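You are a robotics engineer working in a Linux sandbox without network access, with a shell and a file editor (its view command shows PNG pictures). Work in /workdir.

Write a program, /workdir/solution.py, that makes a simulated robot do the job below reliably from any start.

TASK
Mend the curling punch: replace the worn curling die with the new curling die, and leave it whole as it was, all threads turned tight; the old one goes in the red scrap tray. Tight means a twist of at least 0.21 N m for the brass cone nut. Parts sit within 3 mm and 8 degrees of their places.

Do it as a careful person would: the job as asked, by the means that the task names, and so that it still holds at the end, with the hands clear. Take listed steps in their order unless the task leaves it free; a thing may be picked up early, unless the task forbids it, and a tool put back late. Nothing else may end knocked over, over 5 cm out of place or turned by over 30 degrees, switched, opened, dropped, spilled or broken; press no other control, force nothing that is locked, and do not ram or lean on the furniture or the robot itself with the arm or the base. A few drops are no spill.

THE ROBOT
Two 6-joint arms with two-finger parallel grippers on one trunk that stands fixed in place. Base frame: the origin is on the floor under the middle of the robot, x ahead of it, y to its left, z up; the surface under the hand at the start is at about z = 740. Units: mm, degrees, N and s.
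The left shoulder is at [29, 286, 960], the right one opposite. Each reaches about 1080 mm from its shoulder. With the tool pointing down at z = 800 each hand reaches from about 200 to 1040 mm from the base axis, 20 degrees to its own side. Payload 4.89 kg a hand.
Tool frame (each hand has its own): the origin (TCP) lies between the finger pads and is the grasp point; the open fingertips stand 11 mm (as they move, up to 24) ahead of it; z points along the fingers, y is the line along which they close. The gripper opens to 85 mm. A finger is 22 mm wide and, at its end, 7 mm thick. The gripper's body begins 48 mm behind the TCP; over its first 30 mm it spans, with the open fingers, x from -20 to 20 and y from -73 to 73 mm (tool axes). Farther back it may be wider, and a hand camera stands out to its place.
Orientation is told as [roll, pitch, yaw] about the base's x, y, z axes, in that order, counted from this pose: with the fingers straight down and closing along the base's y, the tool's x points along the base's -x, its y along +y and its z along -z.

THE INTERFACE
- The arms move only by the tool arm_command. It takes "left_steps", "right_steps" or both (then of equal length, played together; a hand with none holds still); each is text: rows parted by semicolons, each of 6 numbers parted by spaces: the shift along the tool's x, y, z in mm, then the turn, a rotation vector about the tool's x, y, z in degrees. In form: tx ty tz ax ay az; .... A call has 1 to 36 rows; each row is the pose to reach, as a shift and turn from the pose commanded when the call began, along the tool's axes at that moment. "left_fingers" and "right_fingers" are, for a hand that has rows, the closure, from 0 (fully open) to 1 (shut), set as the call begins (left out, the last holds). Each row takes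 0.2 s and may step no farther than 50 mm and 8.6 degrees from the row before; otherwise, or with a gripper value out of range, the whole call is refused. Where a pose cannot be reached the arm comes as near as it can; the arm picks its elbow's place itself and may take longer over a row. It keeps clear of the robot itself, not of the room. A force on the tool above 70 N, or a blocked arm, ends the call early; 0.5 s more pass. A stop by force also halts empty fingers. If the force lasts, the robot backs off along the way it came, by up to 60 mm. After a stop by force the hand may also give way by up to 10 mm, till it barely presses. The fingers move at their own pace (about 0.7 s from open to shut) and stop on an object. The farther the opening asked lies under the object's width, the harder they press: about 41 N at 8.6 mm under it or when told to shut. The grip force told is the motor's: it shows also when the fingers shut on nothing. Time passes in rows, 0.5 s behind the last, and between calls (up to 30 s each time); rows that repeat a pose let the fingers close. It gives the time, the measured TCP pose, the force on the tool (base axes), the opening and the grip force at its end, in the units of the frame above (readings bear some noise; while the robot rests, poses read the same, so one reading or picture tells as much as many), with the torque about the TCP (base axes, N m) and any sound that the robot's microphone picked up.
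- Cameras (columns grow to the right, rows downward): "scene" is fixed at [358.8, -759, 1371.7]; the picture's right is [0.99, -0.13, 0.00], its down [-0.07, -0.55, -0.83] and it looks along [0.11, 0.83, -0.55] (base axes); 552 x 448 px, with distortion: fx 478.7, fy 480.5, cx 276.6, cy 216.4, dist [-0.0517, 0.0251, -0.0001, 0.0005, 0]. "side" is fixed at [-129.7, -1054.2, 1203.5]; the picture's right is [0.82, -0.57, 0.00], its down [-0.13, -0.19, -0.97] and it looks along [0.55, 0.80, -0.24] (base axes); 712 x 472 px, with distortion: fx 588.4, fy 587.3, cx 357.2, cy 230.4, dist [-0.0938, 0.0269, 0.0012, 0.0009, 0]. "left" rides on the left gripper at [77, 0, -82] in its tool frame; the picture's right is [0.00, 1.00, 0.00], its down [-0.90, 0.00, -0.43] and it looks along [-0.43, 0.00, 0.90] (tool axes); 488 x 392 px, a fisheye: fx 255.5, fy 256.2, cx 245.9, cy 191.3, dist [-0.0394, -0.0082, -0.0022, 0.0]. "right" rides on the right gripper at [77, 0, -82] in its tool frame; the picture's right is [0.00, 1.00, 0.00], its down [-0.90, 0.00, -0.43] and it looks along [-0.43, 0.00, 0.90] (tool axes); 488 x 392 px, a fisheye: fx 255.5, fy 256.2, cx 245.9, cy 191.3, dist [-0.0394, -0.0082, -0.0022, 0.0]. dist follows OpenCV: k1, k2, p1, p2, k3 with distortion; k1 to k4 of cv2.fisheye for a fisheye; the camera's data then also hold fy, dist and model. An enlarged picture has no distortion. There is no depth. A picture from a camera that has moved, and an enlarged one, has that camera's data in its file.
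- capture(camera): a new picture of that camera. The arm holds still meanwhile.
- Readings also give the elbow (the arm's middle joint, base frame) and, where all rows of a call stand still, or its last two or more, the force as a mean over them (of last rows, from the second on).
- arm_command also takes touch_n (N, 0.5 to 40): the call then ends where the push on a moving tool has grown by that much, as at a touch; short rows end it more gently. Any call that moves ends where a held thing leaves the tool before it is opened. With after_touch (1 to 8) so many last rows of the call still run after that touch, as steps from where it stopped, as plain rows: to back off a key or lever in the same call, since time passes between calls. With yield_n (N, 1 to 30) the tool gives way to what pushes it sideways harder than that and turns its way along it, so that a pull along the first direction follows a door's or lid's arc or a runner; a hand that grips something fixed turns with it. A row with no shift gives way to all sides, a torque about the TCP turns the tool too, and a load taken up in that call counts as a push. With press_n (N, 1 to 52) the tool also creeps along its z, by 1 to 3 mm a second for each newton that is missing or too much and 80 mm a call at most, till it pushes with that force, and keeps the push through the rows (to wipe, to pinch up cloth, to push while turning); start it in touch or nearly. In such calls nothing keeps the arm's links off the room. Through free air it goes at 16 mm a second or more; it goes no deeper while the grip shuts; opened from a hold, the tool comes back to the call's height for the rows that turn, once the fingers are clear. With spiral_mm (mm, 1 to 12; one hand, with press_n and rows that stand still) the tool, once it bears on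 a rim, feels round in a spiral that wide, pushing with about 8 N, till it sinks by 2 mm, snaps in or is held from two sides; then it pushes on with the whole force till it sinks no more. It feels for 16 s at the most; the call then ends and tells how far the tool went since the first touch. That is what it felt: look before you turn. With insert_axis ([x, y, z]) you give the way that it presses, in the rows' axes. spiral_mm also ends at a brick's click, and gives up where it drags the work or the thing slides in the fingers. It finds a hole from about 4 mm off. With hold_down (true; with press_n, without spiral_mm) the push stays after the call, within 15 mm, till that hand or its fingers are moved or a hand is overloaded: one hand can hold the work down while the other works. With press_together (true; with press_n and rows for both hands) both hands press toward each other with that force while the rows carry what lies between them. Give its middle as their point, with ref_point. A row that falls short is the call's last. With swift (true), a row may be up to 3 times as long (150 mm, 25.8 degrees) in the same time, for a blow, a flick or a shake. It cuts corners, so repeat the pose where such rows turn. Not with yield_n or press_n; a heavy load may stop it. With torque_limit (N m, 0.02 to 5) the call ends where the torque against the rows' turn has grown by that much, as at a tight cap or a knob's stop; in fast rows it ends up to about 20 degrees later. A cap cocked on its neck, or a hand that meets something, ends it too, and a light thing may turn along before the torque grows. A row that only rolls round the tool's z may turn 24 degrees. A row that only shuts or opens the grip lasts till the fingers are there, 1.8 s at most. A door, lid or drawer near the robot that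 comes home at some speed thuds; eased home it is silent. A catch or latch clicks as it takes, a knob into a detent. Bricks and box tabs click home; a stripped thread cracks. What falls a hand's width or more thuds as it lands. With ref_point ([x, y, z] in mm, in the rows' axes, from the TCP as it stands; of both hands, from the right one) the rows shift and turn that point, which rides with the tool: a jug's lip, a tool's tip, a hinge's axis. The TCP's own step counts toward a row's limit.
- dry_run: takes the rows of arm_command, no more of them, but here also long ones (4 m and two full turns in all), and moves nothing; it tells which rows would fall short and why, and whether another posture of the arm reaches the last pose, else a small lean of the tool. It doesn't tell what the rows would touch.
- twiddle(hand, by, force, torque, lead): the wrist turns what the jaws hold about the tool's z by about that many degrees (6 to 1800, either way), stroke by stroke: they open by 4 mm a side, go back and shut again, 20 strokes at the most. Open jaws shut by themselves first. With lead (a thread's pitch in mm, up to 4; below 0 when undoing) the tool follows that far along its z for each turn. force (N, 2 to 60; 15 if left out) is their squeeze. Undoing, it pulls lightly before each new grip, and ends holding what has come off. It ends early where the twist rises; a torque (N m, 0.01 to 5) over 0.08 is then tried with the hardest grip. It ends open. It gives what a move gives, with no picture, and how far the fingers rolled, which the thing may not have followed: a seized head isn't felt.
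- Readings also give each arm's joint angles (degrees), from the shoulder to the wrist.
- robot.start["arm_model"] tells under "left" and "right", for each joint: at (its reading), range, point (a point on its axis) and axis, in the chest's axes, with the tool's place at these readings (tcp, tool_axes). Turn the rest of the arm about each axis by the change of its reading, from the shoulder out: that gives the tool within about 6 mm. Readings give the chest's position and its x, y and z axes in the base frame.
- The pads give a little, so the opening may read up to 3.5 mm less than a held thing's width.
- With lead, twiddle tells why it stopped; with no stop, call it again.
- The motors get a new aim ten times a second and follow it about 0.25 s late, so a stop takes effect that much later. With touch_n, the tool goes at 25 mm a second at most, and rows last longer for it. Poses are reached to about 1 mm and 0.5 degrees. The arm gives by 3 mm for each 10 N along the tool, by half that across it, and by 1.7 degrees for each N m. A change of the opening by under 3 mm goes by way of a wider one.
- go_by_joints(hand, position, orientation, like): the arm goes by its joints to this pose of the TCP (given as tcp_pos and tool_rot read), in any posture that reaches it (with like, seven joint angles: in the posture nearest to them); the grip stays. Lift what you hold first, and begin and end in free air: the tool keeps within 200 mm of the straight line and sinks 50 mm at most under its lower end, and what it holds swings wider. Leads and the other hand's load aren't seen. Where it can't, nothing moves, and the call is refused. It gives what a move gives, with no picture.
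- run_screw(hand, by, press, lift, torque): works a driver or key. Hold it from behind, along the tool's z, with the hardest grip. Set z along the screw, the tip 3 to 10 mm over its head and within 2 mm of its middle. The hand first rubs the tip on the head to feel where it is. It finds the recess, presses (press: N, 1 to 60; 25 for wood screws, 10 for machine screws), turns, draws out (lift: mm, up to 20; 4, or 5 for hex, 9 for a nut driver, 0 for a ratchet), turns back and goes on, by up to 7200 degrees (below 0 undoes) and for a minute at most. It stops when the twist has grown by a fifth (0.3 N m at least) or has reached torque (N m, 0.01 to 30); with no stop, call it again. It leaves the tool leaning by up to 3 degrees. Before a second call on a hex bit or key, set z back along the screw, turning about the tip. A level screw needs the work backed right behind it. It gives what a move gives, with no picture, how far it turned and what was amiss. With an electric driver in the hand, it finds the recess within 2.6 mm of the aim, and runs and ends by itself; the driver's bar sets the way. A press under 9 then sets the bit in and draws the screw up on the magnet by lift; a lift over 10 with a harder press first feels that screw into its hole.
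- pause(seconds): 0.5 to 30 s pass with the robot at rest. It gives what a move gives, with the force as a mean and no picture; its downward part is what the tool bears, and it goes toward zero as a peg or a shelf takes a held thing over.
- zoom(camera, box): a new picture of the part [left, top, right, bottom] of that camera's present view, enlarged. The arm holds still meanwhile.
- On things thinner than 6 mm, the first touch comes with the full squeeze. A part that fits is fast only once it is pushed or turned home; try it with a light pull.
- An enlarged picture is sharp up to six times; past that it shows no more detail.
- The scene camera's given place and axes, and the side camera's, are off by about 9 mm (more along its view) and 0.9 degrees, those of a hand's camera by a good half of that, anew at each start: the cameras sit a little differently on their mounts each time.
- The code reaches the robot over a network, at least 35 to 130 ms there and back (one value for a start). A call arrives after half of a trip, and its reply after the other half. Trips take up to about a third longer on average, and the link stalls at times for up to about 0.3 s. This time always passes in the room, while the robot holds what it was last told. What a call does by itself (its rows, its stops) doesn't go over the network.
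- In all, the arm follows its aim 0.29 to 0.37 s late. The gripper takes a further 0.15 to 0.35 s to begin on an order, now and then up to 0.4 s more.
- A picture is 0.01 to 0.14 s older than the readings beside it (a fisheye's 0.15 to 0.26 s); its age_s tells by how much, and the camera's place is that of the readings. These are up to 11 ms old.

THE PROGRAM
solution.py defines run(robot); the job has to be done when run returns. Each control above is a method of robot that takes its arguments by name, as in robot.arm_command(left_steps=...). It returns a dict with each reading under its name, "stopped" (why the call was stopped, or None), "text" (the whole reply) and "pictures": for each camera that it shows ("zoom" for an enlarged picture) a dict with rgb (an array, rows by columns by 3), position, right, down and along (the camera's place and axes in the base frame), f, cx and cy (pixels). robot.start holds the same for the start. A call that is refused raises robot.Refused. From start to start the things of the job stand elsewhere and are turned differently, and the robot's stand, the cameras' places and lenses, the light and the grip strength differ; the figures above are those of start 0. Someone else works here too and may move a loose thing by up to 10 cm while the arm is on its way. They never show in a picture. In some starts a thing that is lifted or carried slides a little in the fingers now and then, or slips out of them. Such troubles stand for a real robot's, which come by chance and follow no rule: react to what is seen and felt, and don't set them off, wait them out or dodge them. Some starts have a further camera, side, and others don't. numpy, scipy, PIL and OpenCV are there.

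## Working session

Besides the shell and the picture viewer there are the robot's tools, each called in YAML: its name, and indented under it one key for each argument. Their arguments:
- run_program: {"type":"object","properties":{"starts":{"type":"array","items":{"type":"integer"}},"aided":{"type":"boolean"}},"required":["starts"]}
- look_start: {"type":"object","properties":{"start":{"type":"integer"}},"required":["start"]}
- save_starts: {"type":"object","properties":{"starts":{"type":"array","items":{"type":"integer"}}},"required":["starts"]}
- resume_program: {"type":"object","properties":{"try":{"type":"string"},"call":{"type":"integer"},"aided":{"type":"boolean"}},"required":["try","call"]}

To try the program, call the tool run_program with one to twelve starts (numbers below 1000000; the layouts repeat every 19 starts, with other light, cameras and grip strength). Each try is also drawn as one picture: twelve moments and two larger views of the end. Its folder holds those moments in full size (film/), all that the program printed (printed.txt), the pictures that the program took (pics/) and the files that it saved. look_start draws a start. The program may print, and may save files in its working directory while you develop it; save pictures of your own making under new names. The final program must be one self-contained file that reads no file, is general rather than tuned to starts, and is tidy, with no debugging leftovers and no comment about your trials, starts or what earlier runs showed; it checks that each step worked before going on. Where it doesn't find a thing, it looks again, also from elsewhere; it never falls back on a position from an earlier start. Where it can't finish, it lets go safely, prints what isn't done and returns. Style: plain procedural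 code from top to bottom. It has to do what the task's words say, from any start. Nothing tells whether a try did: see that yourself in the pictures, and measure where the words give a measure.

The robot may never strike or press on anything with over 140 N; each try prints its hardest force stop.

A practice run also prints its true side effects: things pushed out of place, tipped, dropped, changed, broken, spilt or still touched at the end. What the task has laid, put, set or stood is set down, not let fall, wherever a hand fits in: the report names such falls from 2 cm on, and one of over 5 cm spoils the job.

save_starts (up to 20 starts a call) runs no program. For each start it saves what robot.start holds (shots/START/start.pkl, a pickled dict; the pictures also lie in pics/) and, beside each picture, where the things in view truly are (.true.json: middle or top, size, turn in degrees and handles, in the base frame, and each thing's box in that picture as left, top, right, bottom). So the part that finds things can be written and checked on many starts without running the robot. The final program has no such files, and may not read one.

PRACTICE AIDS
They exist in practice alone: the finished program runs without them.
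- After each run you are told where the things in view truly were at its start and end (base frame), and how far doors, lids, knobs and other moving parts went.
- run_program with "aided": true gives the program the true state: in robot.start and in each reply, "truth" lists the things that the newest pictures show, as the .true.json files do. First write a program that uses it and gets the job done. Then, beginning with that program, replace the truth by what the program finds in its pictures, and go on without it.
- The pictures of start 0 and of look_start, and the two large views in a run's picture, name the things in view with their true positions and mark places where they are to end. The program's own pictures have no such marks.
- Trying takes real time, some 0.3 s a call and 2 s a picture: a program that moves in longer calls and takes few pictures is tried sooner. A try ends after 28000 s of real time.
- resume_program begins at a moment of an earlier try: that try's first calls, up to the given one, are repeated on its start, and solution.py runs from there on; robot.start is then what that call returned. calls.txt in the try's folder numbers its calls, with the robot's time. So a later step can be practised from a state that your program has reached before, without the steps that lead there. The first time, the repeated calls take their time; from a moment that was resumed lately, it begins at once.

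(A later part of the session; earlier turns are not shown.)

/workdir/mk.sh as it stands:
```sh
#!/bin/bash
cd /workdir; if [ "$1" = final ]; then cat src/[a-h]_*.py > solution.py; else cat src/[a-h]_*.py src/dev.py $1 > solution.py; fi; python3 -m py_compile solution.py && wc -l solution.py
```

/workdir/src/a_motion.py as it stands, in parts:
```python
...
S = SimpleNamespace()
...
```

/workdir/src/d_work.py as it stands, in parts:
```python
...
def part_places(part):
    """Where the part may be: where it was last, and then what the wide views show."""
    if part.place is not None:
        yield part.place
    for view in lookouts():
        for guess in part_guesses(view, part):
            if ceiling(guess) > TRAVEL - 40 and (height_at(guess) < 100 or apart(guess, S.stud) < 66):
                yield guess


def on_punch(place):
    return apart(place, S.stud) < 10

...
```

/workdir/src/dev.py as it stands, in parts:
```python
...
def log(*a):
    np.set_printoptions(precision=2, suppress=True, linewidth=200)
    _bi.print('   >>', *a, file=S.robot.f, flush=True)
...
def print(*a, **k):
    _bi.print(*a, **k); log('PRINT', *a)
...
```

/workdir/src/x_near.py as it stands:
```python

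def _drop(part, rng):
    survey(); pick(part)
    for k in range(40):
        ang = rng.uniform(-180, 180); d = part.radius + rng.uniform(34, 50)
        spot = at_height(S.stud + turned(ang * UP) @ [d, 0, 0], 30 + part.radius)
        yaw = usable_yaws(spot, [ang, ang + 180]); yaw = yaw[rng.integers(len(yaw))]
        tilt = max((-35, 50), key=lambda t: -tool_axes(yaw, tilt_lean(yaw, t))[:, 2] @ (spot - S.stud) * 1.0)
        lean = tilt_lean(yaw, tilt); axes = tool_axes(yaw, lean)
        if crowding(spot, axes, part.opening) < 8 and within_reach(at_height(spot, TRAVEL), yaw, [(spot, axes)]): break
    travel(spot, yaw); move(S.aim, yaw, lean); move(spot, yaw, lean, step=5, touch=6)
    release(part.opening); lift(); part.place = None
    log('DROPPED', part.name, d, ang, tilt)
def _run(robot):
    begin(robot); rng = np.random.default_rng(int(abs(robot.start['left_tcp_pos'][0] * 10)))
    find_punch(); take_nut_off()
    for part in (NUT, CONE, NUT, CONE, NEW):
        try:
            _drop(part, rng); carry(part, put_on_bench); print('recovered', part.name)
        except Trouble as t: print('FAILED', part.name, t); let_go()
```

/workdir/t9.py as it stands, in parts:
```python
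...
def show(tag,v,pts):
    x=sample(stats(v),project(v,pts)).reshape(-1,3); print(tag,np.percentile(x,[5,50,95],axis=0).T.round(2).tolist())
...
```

```bash
cd /workdir && cut -c1-230 runs/022_start31/log.txt | head -50; grep -n "stopped" runs/022_start31/log.txt | cut -c1-260 | head
```

```text
#1 move<travel<lookouts<survey t=230.5 p=[484.5, -89.3, 1129.5] r=[-0.2, 0.1, -0.1] F=[-1.0, 0.3, 0.0] T=[-0.02, 0.04, -0.02] w=75.9 g=0.0 stops so far: 3, the hardest at 103 N
#3 capture wide_view<lookouts<survey<take_cone_off new c 408 -23 748 y-43 t0 | nylon 485 -89 835 y-84 t0 | brass 497 46 749 y154 t0 | worn  485 -90 810 y-90 t0 | red s 528 -214 751 y-76 t0
   >> find_tray place=[529.12, -217.94, 751.23] yaw=15 
#4 move<travel<lookouts<part_places t=233.5 p=[485.4, -89.9, 1130.5] r=[-0.2, 0.2, 0.0] F=[0.2, -0.2, 0.1] T=[0.01, 0.01, 0.0] w=75.9 g=0.0 stops so far: 3, the hardest at 103 N
#6 capture wide_view<lookouts<part_places<take new c 408 -23 748 y-43 t0 | nylon 485 -89 835 y-84 t0 | brass 497 46 749 y154 t0 | worn  485 -90 810 y-90 t0 | red s 528 -214 751 y-76 t0
   >> find_tray place=[529.12, -215.94, 751.23] yaw=15 
   >> part_guesses pilot cone [[491.12, 38.06, 774.23], [407.12, -25.94, 774.23], [515.12, -111.94, 774.23], [517.12, -69.94, 774.23]] 
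   >> clear_yaw [-0.00, 0.00] 
#7 move<travel<take<pick t=238.7 p=[491.1, 38.1, 929.7] r=[0.1, -0.1, 0.0] F=[-0.8, -0.6, -0.3] T=[-0.01, -0.03, -0.02] w=61.7 g=0.0 stops so far: 3, the hardest at 103 N
#9 zoom close_view<look_at<take<pick new c 408 -23 748 y-43 t0 | nylon 485 -89 835 y-84 t0 | brass 497 46 749 y154 t0 | worn  485 -90 810 y-90 t0 | red s 528 -214 751 y-76 t0
   >> fit_resting pilot cone middle=[491.36, 40.61, 757.23] axes=[-0.0, -0.0, 1.0] match=0.00 
   >> fit_resting pilot cone middle=[492.43, 41.89, 761.97] axes=[-0.33, 0.94, -0.02] match=0.00 
   >> fit_resting pilot cone middle=[485.23, 41.36, 761.14] axes=[0.22, -0.02, 0.98] match=0.00 
   >> clear_yaw [-75.00, 0.00] 
#10 move<travel<take<pick t=262.4 p=[407.8, -25.7, 929.9] r=[0.3, 0.1, -75.0] F=[0.6, -0.4, -0.7] T=[0.0, -0.01, 0.01] w=61.7 g=0.1 stops so far: 3, the hardest at 103 N
#12 zoom close_view<look_at<take<pick new c 408 -23 748 y-43 t0 | nylon 485 -89 835 y-84 t0 | brass 497 46 749 y154 t0 | worn  485 -90 810 y-90 t0 | red s 528 -214 751 y-76 t0
   >> fit_resting pilot cone middle=[408.74, -19.31, 757.23] axes=[0.0, 0.0, 1.0] match=0.00 
   >> fit_resting pilot cone middle=[406.99, -15.79, 763.71] axes=[-0.1, 0.99, -0.03] match=0.00 
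   >> fit_resting pilot cone middle=[407.3, -20.9, 763.48] axes=[0.03, 0.23, 0.97] match=0.00 
   >> clear_yaw [-90.00, 22.69] 
#13 move<travel<take<pick t=279.8 p=[515.7, -112.4, 930.5] r=[0.0, -0.1, -90.2] F=[-0.4, 0.1, 1.1] T=[0.01, -0.02, -0.01] w=61.7 g=0.0 stops so far: 3, the hardest at 103 N
#15 zoom close_view<look_at<take<pick new c 408 -23 748 y-43 t0 | nylon 485 -89 835 y-84 t0 | brass 497 46 749 y154 t0 | worn  485 -90 810 y-90 t0 | red s 528 -214 751 y-76 t0
   >> fit_resting pilot cone middle=[523.32, -107.55, 757.23] axes=[0.0, -0.0, 1.0] match=0.00 
   >> fit_resting pilot cone middle=[495.22, -96.19, 772.52] axes=[0.97, 0.24, -0.04] match=0.38 
   >> fit_resting pilot cone middle=[509.56, -103.14, 765.59] axes=[0.88, 0.03, -0.48] match=0.26 
   >> clear_yaw [-120.00, 22.20] 
#16 move<travel<take<pick t=312.8 p=[517.4, -69.6, 930.2] r=[0.2, -0.1, -120.1] F=[-0.2, -0.1, 0.0] T=[-0.01, -0.04, 0.0] w=61.7 g=0.0 stops so far: 3, the hardest at 103 N
#18 zoom close_view<look_at<take<pick new c 408 -23 748 y-43 t0 | nylon 485 -89 835 y-84 t0 | brass 497 46 749 y154 t0 | worn  485 -90 810 y-90 t0 | red s 528 -214 751 y-76 t0
   >> fit_resting pilot cone middle=[519.86, -69.67, 757.23] axes=[0.0, -0.0, 1.0] match=0.00 
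   >> fit_resting pilot cone middle=[520.88, -73.96, 763.71] axes=[-1.0, 0.04, 0.03] match=0.00 
   >> fit_resting pilot cone middle=[517.86, -81.07, 761.34] axes=[0.19, 0.01, 0.98] match=0.00 
#19 move<travel<lookouts<part_places t=346.2 p=[516.7, -69.8, 1129.7] r=[0.2, 0.0, -120.1] F=[0.1, -0.3, -0.3] T=[0.02, 0.0, -0.01] w=61.7 g=0.0 stops so far: 3, the hardest at 103 N
#20 move<travel<lookouts<part_places t=350.3 p=[595.1, -29.1, 1130.1] r=[-0.2, 0.0, 0.1] F=[0.2, -1.1, -0.5] T=[-0.04, -0.01, 0.0] w=61.7 g=0.0 stops so far: 3, the hardest at 103 N
#22 capture wide_view<lookouts<part_places<take new c 408 -23 748 y-43 t0 | nylon 485 -89 835 y-84 t0 | brass 497 46 749 y154 t0 | worn  485 -90 810 y-90 t0 | red s 528 -214 751 y-76 t0
   >> find_tray place=[527.12, -217.94, 751.23] yaw=15 
   >> part_guesses pilot cone [[497.12, 40.06, 774.23], [413.12, -23.94, 774.23], [465.12, -125.94, 774.23], [751.12, 22.06, 774.23]] 
   >> clear_yaw [0.00, 0.00] 
#23 move<travel<take<pick t=355.4 p=[496.8, 39.2, 930.6] r=[-0.2, 0.0, 0.1] F=[0.6, 0.3, -0.5] T=[0.02, 0.0, -0.01] w=61.7 g=0.1 stops so far: 3, the hardest at 103 N
#25 zoom close_view<look_at<take<pick new c 408 -23 748 y-43 t0 | nylon 485 -89 835 y-84 t0 | brass 497 46 749 y154 t0 | worn  485 -90 810 y-90 t0 | red s 528 -214 751 y-76 t0
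   >> fit_resting pilot cone middle=[491.21, 40.82, 757.23] axes=[-0.0, -0.0, 1.0] match=0.00 
   >> fit_resting pilot cone middle=[493.12, 41.97, 761.82] axes=[-0.34, 0.94, 0.01] match=0.00 
   >> fit_resting pilot cone middle=[485.6, 47.21, 761.15] axes=[0.08, -0.21, 0.97] match=0.00 
   >> clear_yaw [0.00, 0.73] 
#26 move<travel<take<pick t=383.9 p=[412.9, -23.9, 930.7] r=[-0.1, -0.1, 0.1] F=[0.8, 0.1, -0.2] T=[0.02, 0.01, -0.02] w=61.7 g=0.1 stops so far: 3, the hardest at 103 N
#28 zoom close_view<look_at<take<pick new c 408 -23 748 y-43 t0 | nylon 485 -89 835 y-84 t0 | brass 497 46 749 y154 t0 | worn  485 -90 810 y-90 t0 | red s 528 -214 751 y-76 t0
   >> fit_resting pilot cone middle=[405.02, -21.72, 757.23] axes=[0.0, 0.0, 1.0] match=0.00 
   >> fit_resting pilot cone middle=[401.57, -32.02, 762.51] axes=[-0.36, -0.93, -0.0] match=0.00 
   >> fit_resting pilot cone middle=[402.87, -26.8, 761.26] axes=[-0.2, 0.12, 0.97] match=0.00 
   >> clear_yaw [45.00, 22.52] 
#29 move<travel<take<pick t=412.6 p=[465.1, -125.7, 929.6] r=[0.2, -0.2, 45.2] F=[0.4, 0.1, -0.4] T=[0.0, 0.02, 0.01] w=61.7 g=0.1 stops so far: 3, the hardest at 103 N
```

View /workdir/runs/022_start31/film.png

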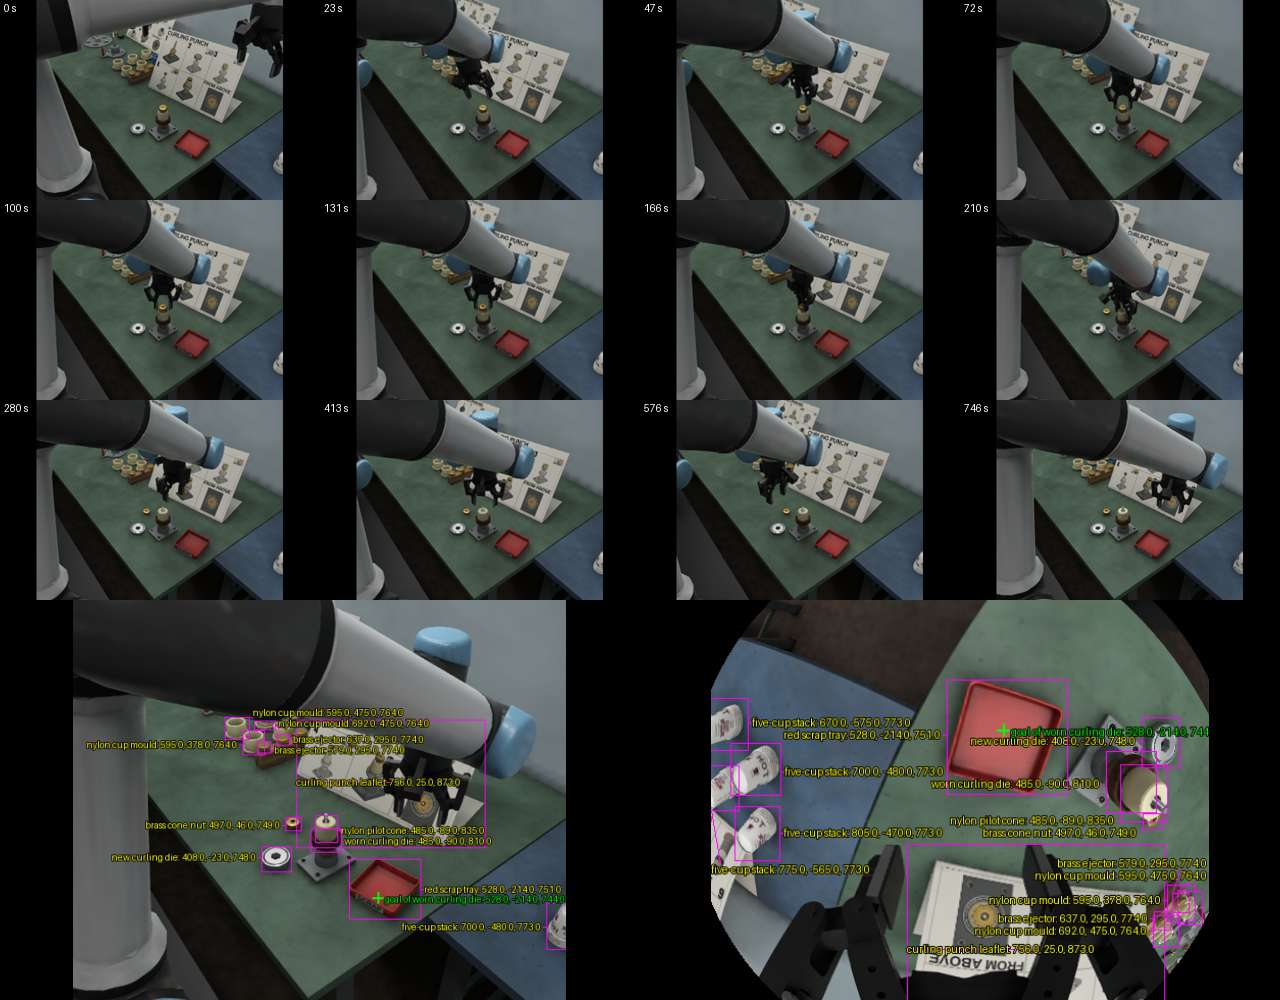

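```bash
cd /workdir && python3 - <<'E'
f='src/d_work.py'; s=open(f).read()
s=s.replace('''    """Where the part may be: where it was last, and then what the wide views show."""''','''    """Where the part may be: where it was last, then what the wide views show, and last on the spindle."""''')
s=s.replace('''                yield guess


def on_punch''','''                yield guess
    yield S.stud


def on_punch''')
open(f,'w').write(s)
E
./mk.sh src/x_near.py
```

```text
1421 solution.py
```

run_program:
  starts: [20,21,22,24]
  aided: true

```text
start 20: the program ran to its end; ended at 1718 s after 665 calls; force stops 0; side effects: none; picture: runs/023_start20/film.png
truly, at the start (base frame, mm): new curling die middle [413.0, 49.0, 748.0], turned -65.0 degrees; nylon pilot cone middle [385.0, -90.0, 835.0], turned -90.0 degrees; brass cone nut middle [385.0, -90.0, 861.0], turned -90.0 degrees; worn curling die middle [385.0, -90.0, 810.0], turned -90.0 degrees; red scrap tray top [383.0, -218.0, 744.0], turned -75.0 degrees; curling punch leaflet middle [650.0, -49.0, 873.0], turned -98.0 degrees; five-cup stack middle [600.0, -480.0, 773.0], turned -140.0 degrees; five-cup stack middle [705.0, -470.0, 773.0], turned -90.0 degrees; brass ejector middle [537.0, 295.0, 774.0], turned -90.0 degrees; brass ejector middle [595.0, 295.0, 774.0], turned -90.0 degrees; brass ejector middle [479.0, 295.0, 774.0], turned -90.0 degrees; brass ejector middle [653.0, 295.0, 774.0], turned -90.0 degrees; five-cup stack middle [675.0, -565.0, 773.0], turned -15.0 degrees; five-cup stack middle [570.0, -575.0, 773.0], turned -70.0 degrees; brass ejector middle [711.0, 295.0, 774.0], turned -90.0 degrees; nylon cup mould middle [592.0, 378.0, 764.0],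 turned -90.0 degrees
truly, at the end (base frame, mm): new curling die middle [425.0, 62.0, 748.0], turned 40.0 degrees; nylon pilot cone middle [329.0, 6.0, 757.0], turned 67.0 degrees; brass cone nut middle [337.0, 109.0, 749.0], turned -8.0 degrees; worn curling die middle [385.0, -90.0, 810.0], turned -90.0 degrees; red scrap tray top [383.0, -218.0, 744.0], turned -75.0 degrees; brass ejector middle [479.0, 295.0, 774.0], turned -90.0 degrees; curling punch leaflet middle [654.0, -50.0, 873.0], turned -97.0 degrees; brass ejector middle [537.0, 295.0, 774.0], turned -90.0 degrees; red scrap tray middle [383.0, -218.0, 751.0], turned -75.0 degrees; brass ejector middle [595.0, 295.0, 774.0], turned -90.0 degrees; brass ejector middle [653.0, 295.0, 774.0], turned -90.0 degrees; nylon cup mould middle [495.0, 378.0, 764.0], turned -90.0 degrees; nylon cup mould middle [592.0, 378.0, 764.0], turned -90.0 degrees; brass ejector middle [711.0, 295.0, 774.0], turned -90.0 degrees; nylon cup mould middle [495.0, 475.0, 764.0], turned -90.0 degrees; nylon cup mould middle [592.0, 475.0, 764.0], turned -90.0 degrees
recovered brass cone nut
FAILED pilot cone the pilot cone was not found or could not be gripped
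recovered brass cone nut
recovered pilot cone
recovered new die
robot time 1717.8 real 2573

start 21: the program ran to its end; ended at 1281 s after 474 calls; force stops 0; side effects: none; picture: runs/023_start21/film.png
truly, at the start (base frame, mm): new curling die middle [313.0, 177.0, 748.0], turned 102.0 degrees; nylon pilot cone middle [385.0, 60.0, 835.0], turned -90.0 degrees; brass cone nut middle [385.0, 60.0, 861.0], turned -90.0 degrees; worn curling die middle [385.0, 60.0, 810.0], turned -90.0 degrees; red scrap tray top [418.0, -40.0, 744.0], turned -106.0 degrees; brass ejector middle [537.0, 445.0, 774.0], turned -90.0 degrees; brass ejector middle [595.0, 445.0, 774.0], turned -90.0 degrees; brass ejector middle [479.0, 445.0, 774.0], turned -90.0 degrees; brass ejector middle [653.0, 445.0, 774.0], turned -90.0 degrees; brass ejector middle [711.0, 445.0, 774.0], turned -90.0 degrees; curling punch leaflet middle [635.0, 153.0, 873.0], turned -98.0 degrees; nylon cup mould middle [592.0, 528.0, 764.0], turned -90.0 degrees; nylon cup mould middle [495.0, 528.0, 764.0], turned -90.0 degrees; blue clamp bell middle [695.0, 524.0, 765.0], turned -90.0 degrees; red scrap tray middle [418.0, -40.0, 751.0], turned -106.0 degrees; five-cup stack middle [600.0, -330.0, 773.0], turned -140.0 degrees
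truly, at the end (base frame, mm): new curling die middle [337.0, 160.0, 748.0], turned -174.0 degrees; nylon pilot cone middle [421.0, -45.0, 757.0], turned 144.0 degrees; brass cone nut middle [337.0, -51.0, 749.0], turned -96.0 degrees; worn curling die middle [385.0, 60.0, 810.0], turned -90.0 degrees; red scrap tray top [492.0, 241.0, 744.0], turned -91.0 degrees; red scrap tray middle [492.0, 241.0, 751.0], turned -91.0 degrees; curling punch leaflet middle [635.0, 153.0, 873.0], turned -98.0 degrees; brass ejector middle [479.0, 445.0, 774.0], turned -90.0 degrees; brass ejector middle [537.0, 445.0, 774.0], turned -90.0 degrees; five-cup stack middle [570.0, -425.0, 773.0], turned -70.0 degrees; brass ejector middle [595.0, 445.0, 774.0], turned -90.0 degrees; nylon cup mould middle [495.0, 528.0, 764.0], turned -90.0 degrees; five-cup stack middle [600.0, -330.0, 773.0], turned -140.0 degrees; brass ejector middle [653.0, 445.0, 774.0], turned -90.0 degrees; five-cup stack middle [675.0, -415.0, 773.0], turned -15.0 degrees
FAILED brass cone nut the brass cone nut slipped out of the fingers
recovered pilot cone
recovered brass cone nut
recovered pilot cone
Trying again: the new die slipped out of the fingers.
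Trying again: the new die slipped out of the fingers.
recovered new die
robot time 1280.8 real 1885

start 22: the program ran to its end; ended at 994 s after 484 calls; force stops 0; side effects: none; picture: runs/023_start22/film.png
truly, at the start (base frame, mm): new curling die middle [432.0, 70.0, 748.0], turned -169.0 degrees; nylon pilot cone middle [435.0, -40.0, 835.0], turned -90.0 degrees; brass cone nut middle [435.0, -40.0, 861.0], turned -90.0 degrees; worn curling die middle [435.0, -40.0, 810.0], turned -90.0 degrees; red scrap tray top [438.0, -169.0, 744.0], turned -87.0 degrees; five-cup stack middle [650.0, -430.0, 773.0], turned -140.0 degrees; curling punch leaflet middle [662.0, 15.0, 873.0], turned -86.0 degrees; five-cup stack middle [755.0, -420.0, 773.0], turned -90.0 degrees; five-cup stack middle [620.0, -525.0, 773.0], turned -70.0 degrees; five-cup stack middle [725.0, -515.0, 773.0], turned -15.0 degrees; brass ejector middle [587.0, 345.0, 774.0], turned -90.0 degrees; brass ejector middle [529.0, 345.0, 774.0], turned -90.0 degrees; brass ejector middle [645.0, 345.0, 774.0], turned -90.0 degrees; brass ejector middle [703.0, 345.0, 774.0], turned -90.0 degrees; brass ejector middle [761.0, 345.0, 774.0], turned -90.0 degrees; nylon cup mould middle [545.0, 428.0, 764.0], turned -90.0 degrees
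truly, at the end (base frame, mm): new curling die middle [424.0, 73.0, 748.0], turned -111.0 degrees; nylon pilot cone middle [388.0, 157.0, 757.0], turned -1.0 degrees; brass cone nut middle [343.0, 38.0, 749.0], turned -146.0 degrees; worn curling die middle [435.0, -40.0, 810.0], turned -90.0 degrees; red scrap tray top [438.0, -180.0, 744.0], turned -81.0 degrees; curling punch leaflet middle [662.0, 15.0, 873.0], turned -86.0 degrees; red scrap tray middle [438.0, -180.0, 751.0], turned -81.0 degrees; brass ejector middle [529.0, 345.0, 774.0], turned -90.0 degrees; brass ejector middle [587.0, 345.0, 774.0], turned -90.0 degrees; brass ejector middle [645.0, 345.0, 774.0], turned -90.0 degrees; nylon cup mould middle [545.0, 428.0, 764.0], turned -90.0 degrees; nylon cup mould middle [545.0, 525.0, 764.0], turned -90.0 degrees; brass ejector middle [703.0, 345.0, 774.0], turned -90.0 degrees; nylon cup mould middle [642.0, 525.0, 764.0], turned -90.0 degrees; nylon cup mould middle [642.0, 428.0, 764.0], turned -90.0 degrees; brass ejector middle [761.0, 345.0, 774.0], turned -90.0 degrees
Trying again: the brass cone nut slipped out of the fingers.
Trying again: the brass cone nut slipped out of the fingers.
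recovered brass cone nut
recovered pilot cone
recovered brass cone nut
recovered pilot cone
Trying again: the new die slipped out of the fingers.
recovered new die
robot time 993.7 real 1385

start 24: the program ran to its end; ended at 930 s after 394 calls; force stops 0; side effects: none; picture: runs/023_start24/film.png
truly, at the start (base frame, mm): new curling die middle [532.0, 269.0, 748.0], turned 153.0 degrees; nylon pilot cone middle [435.0, 110.0, 835.0], turned -90.0 degrees; brass cone nut middle [435.0, 110.0, 861.0], turned -90.0 degrees; worn curling die middle [435.0, 110.0, 810.0], turned -90.0 degrees; red scrap tray top [468.0, -25.0, 744.0], turned -76.0 degrees; brass ejector middle [529.0, 495.0, 774.0], turned -90.0 degrees; brass ejector middle [587.0, 495.0, 774.0], turned -90.0 degrees; brass ejector middle [645.0, 495.0, 774.0], turned -90.0 degrees; brass ejector middle [703.0, 495.0, 774.0], turned -90.0 degrees; nylon cup mould middle [545.0, 578.0, 764.0], turned -90.0 degrees; curling punch leaflet middle [720.0, 188.0, 873.0], turned -93.0 degrees; red scrap tray middle [468.0, -25.0, 751.0], turned -76.0 degrees; nylon cup mould middle [642.0, 578.0, 764.0], turned -90.0 degrees; brass ejector middle [761.0, 495.0, 774.0], turned -90.0 degrees; nylon cup mould middle [545.0, 675.0, 764.0], turned -90.0 degrees; blue clamp bell middle [745.0, 574.0, 765.0], turned -90.0 degrees
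truly, at the end (base frame, mm): new curling die middle [484.0, 210.0, 748.0], turned -141.0 degrees; nylon pilot cone middle [431.0, 337.0, 757.0], turned -58.0 degrees; brass cone nut middle [410.0, 253.0, 749.0], turned -77.0 degrees; worn curling die middle [435.0, 110.0, 810.0], turned -90.0 degrees; red scrap tray top [468.0, -25.0, 744.0], turned -76.0 degrees; curling punch leaflet middle [720.0, 188.0, 873.0], turned -93.0 degrees; red scrap tray middle [468.0, -25.0, 751.0], turned -76.0 degrees; brass ejector middle [529.0, 495.0, 774.0], turned -90.0 degrees; brass ejector middle [587.0, 495.0, 774.0], turned -90.0 degrees; brass ejector middle [645.0, 495.0, 774.0], turned -90.0 degrees; brass ejector middle [703.0, 495.0, 774.0], turned -90.0 degrees; nylon cup mould middle [545.0, 578.0, 764.0], turned -90.0 degrees; brass ejector middle [761.0, 495.0, 774.0], turned -90.0 degrees; nylon cup mould middle [642.0, 578.0, 764.0], turned -90.0 degrees; five-cup stack middle [620.0, -375.0, 773.0], turned -70.0 degrees
recovered brass cone nut
recovered pilot cone
recovered brass cone nut
recovered pilot cone
recovered new die
robot time 929.8 real 1343
```

```bash
cd /workdir && cat > lg.py <<'E'
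# compact story of a run's log
import sys,re
a,b=(int(sys.argv[2]),int(sys.argv[3])) if len(sys.argv)>3 else (0,10**6)
n=0;last=None
for l in open(sys.argv[1]+'/log.txt'):
    m=re.match(r'#(\d+)',l)
    if m: n=int(m.group(1))
    if not a<=n<=b: continue
    l=l.rstrip()
    if re.search(r'>> (choose_grip|PRINT|DROPPED|TIPPED)',l): print(n,re.sub(r'lean=\[(.*?), (.*?), .*?\]',lambda m:'tilt=%d'%round((float(m.group(1))**2+float(m.group(2))**2)**.5),l[5:])[:120])
    elif 'stopped' in l and not re.search('set_down|quarter_turn|put_on_spindle|roll<',l) or 'left ' in l and 'held thing' in l:
        print(n,l.split()[1][:34],*re.findall(r'p=\[.*?\]|r=\[.*?\]|F=\[.*?\]|w=\S+',l),l.split('hand)')[-1][:30])
    elif ' zoom ' in l and 'look_at' in l or ' capture ' in l:
        t=' | '.join(re.sub(r' y-?\d+','',x) for x in re.findall(r'(?:new c|nylon|brass|worn |red s) -?\d+ -?\d+ \d+ y-?\d+ t\d+',l))
        items=set(t.split(' | ')); ch=items-(last or set()); last=(last or set())-{x for x in (last or set()) if x[:5] in {y[:5] for y in items}}|items
        if ch: print(n,'   truth:',' | '.join(sorted(ch)))
E
python3 lg.py runs/023_start21
```

```text
6    truth: brass 385 60 861 t0 | new c 313 177 748 t0 | nylon 385 60 835 t0 | red s 418 -40 751 t0 | worn  385 60 810 t0
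100    truth: brass 405 199 913 t0
108    truth: brass 404 201 749 t0
116  choose_grip brass cone nut yaw=-0.00 tilt=0 width=31.00 cost=0.00
126 move<travel p=[407.6, 132.2, 930.3] r=[-0.1, 0.1, -84.8] F=[0.5, -1.0, 0.7] w=0.1 : the held thing left the tool
126  PRINT FAILED brass cone nut the brass cone nut slipped out of the fingers
132    truth: brass 404 153 749 t0
135  choose_grip pilot cone yaw=0.00 tilt=0 width=44.00
145  DROPPED pilot cone 62.081993527081664 -134.21517565592666 -35
149    truth: nylon 350 11 765 t26
156  choose_grip pilot cone yaw=86.83 tilt=24 width=44.00 cost=11.88
162 move<reach_for<take<pick p=[351.1, 10.0, 780.0] r=[0.0, -24.1, 86.7] F=[-0.2, -0.5, -0.7] w=61.7 : TOUCH
172    truth: red s 416 -39 751 t0
180  choose_grip pilot cone yaw=86.89 tilt=0 width=44.00 cost=19.56
186 move<reach_for<take<pick p=[348.5, 9.1, 780.2] r=[-0.1, -0.2, 87.0] F=[-1.0, 0.8, 2.5] w=62.0 : TOUCH
199  choose_grip pilot cone yaw=-90.20 tilt=35 width=44.00 cost=21.80
205 move<reach_for<take<pick p=[351.0, 10.2, 778.0] r=[0.2, 34.9, -90.0] F=[0.6, -0.7, 0.2] w=62.1 : TOUCH
210    truth: nylon 392 227 915 t9 | red s 464 190 922 t32
219    truth: nylon 420 275 916 t9 | red s 492 238 922 t30
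227    truth: nylon 415 283 757 t0 | red s 492 241 751 t0
227  PRINT recovered pilot cone
238  choose_grip brass cone nut yaw=-60.00 tilt=0 width=31.00 cost=0.00
253  DROPPED brass cone nut 63.1933614170748 -79.45376447533836 -35
257    truth: brass 392 12 754 t35
261  choose_grip brass cone nut yaw=91.19 tilt=24 width=31.00 cost=9.62
272    truth: brass 337 -53 913 t11
280    truth: brass 337 -51 749 t0
280  PRINT recovered brass cone nut
288  choose_grip pilot cone yaw=15.00 tilt=0 width=44.00 cost=3.29
302  DROPPED pilot cone 58.14313079624168 59.42672194199929 -35
306    truth: nylon 408 109 764 t25
313  choose_grip pilot cone yaw=-81.28 tilt=24 width=44.00 cost=11.43
315 move<reach_for<take<pick p=[409.6, 110.1, 829.4] r=[-0.2, -23.9, -81.4] F=[0.3, -0.1, 0.8] w=61.7 : TOUCH
329  choose_grip pilot cone yaw=-83.13 tilt=24 width=44.00 cost=18.74
340    truth: nylon 423 -41 924 t2
348    truth: nylon 421 -45 757 t0
348  PRINT recovered pilot cone
359  choose_grip new die yaw=0.00 tilt=0 width=58.00 cost=0.00
373  DROPPED new die 71.61206214968232 170.21939219453213 -35
377    truth: new c 328 68 759 t23
381  choose_grip new die yaw=-15.00 tilt=12 width=58.00 cost=4.12
390 move<travel<put_at<put_on_bench p=[340.4, 164.8, 929.1] r=[0.0, -0.2, -44.8] F=[0.2, -0.4, -1.0] w=0.1 : the held thing left the tool
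390  PRINT Trying again: the new die slipped out of the fingers.
396    truth: new c 354 230 748 t180
400  choose_grip new die yaw=-0.00 tilt=0 width=58.00 cost=0.00
413    truth: new c 433 365 915 t180
436    truth: new c 433 364 748 t0
437  choose_grip new die yaw=-75.00 tilt=0 width=58.00 cost=0.00
445 move<lift<take<pick p=[433.7, 365.1, 930.3] r=[0.1, -0.1, -74.8] F=[0.3, 0.4, 0.3] w=0.0 : the held thing left the tool
445  PRINT Trying again: the new die slipped out of the fingers.
451    truth: new c 452 369 748 t0
455  choose_grip new die yaw=60.00 tilt=0 width=58.00 cost=0.00
466    truth: new c 338 161 914 t0
474    truth: new c 337 160 748 t0
474  PRINT recovered new die
474  PRINT robot time 1280.8 real 1885
```

```bash
cd /workdir && python3 lg.py runs/023_start20
```

```text
6    truth: brass 385 -90 861 t0 | new c 413 49 748 t0 | nylon 385 -90 835 t0 | red s 383 -218 751 t0 | worn  385 -90 810 t0
100    truth: brass 329 5 913 t0
108    truth: brass 327 7 749 t0
117  choose_grip brass cone nut yaw=-15.00 tilt=0 width=31.00 cost=0.00
132  DROPPED brass cone nut 64.1682290336523 176.27017351870546 -35
136    truth: brass 294 -63 749 t180
140  choose_grip brass cone nut yaw=0.00 tilt=0 width=31.00 cost=0.00
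152    truth: brass 338 111 913 t180
175    truth: brass 337 111 749 t0
176  choose_grip brass cone nut yaw=105.00 tilt=0 width=31.00 cost=0.00
187    truth: brass 329 11 912 t1
195    truth: brass 330 12 749 t0
195  PRINT recovered brass cone nut
202  choose_grip pilot cone yaw=0.00 tilt=0 width=44.00
214  DROPPED pilot cone 65.90310613513513 170.41860803995382 50
219    truth: nylon 187 -87 761 t98
226  choose_grip pilot cone yaw=-43.67 tilt=12 width=44.00 cost=12.01
256  choose_grip pilot cone None
261  choose_grip pilot cone yaw=-118.04 tilt=12 width=44.00 cost=27.10
263 move<reach_for<take<pick p=[577.7, -241.4, 907.6] r=[0.1, 12.0, -118.0] F=[0.6, -0.1, 0.0] w=61.9 : TOUCH
289  choose_grip pilot cone yaw=14.98 tilt=12 width=44.00 cost=26.75
303    truth: nylon 185 -93 761 t98
345  choose_grip pilot cone None
353  choose_grip pilot cone yaw=-2.55 tilt=0 width=44.00 cost=24.97
371  choose_grip pilot cone yaw=179.99 tilt=24 width=44.00 cost=18.28
387    truth: nylon 182 -98 761 t98
388  choose_grip pilot cone yaw=134.04 tilt=24 width=44.00 cost=14.37
400  PRINT FAILED pilot cone the pilot cone was not found or could not be gripped
408  choose_grip brass cone nut yaw=-15.00 tilt=0 width=31.00 cost=0.00
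422  DROPPED brass cone nut 59.89908054843764 101.38799880714197 50
426    truth: brass 359 -32 749 t0 | nylon 182 -98 761 t99
430  choose_grip brass cone nut yaw=-90.00 tilt=12 width=31.00 cost=3.71
441    truth: brass 337 110 911 t12
449    truth: brass 337 109 749 t0
449  PRINT recovered brass cone nut
457  choose_grip pilot cone yaw=-36.58 tilt=0 width=44.00 cost=10.28
474  choose_grip pilot cone yaw=131.85 tilt=0 width=44.00 cost=9.80
485  choose_grip pilot cone yaw=179.20 tilt=24 width=34.00 cost=19.36
499    truth: nylon 330 6 919 t89
507    truth: nylon 328 3 761 t98
511  choose_grip pilot cone yaw=78.05 tilt=0 width=44.00 cost=1.45
523    truth: nylon 456 188 923 t99
539    truth: nylon 457 186 757 t0
540  choose_grip pilot cone yaw=105.00 tilt=0 width=44.00 cost=0.00
554  DROPPED pilot cone 61.49288080431087 57.07356433246409 50
558    truth: nylon 440 9 761 t98
565  choose_grip pilot cone yaw=-38.19 tilt=0 width=44.00 cost=6.72
577    truth: nylon 457 188 923 t99
593    truth: nylon 458 185 757 t0
594  choose_grip pilot cone yaw=105.00 tilt=0 width=44.00 cost=0.00
605    truth: nylon 328 7 923 t0
613    truth: nylon 329 6 757 t0
613  PRINT recovered pilot cone
624  choose_grip new die yaw=0.00 tilt=0 width=58.00 cost=0.00
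638  DROPPED new die 75.03202640138201 118.48347874604792 50
642    truth: new c 365 -35 755 t15
646  choose_grip new die yaw=-75.00 tilt=12 width=58.00 cost=7.90
657    truth: new c 424 64 917 t3
665    truth: new c 425 62 748 t0
665  PRINT recovered new die
665  PRINT robot time 1717.8 real 2573
```

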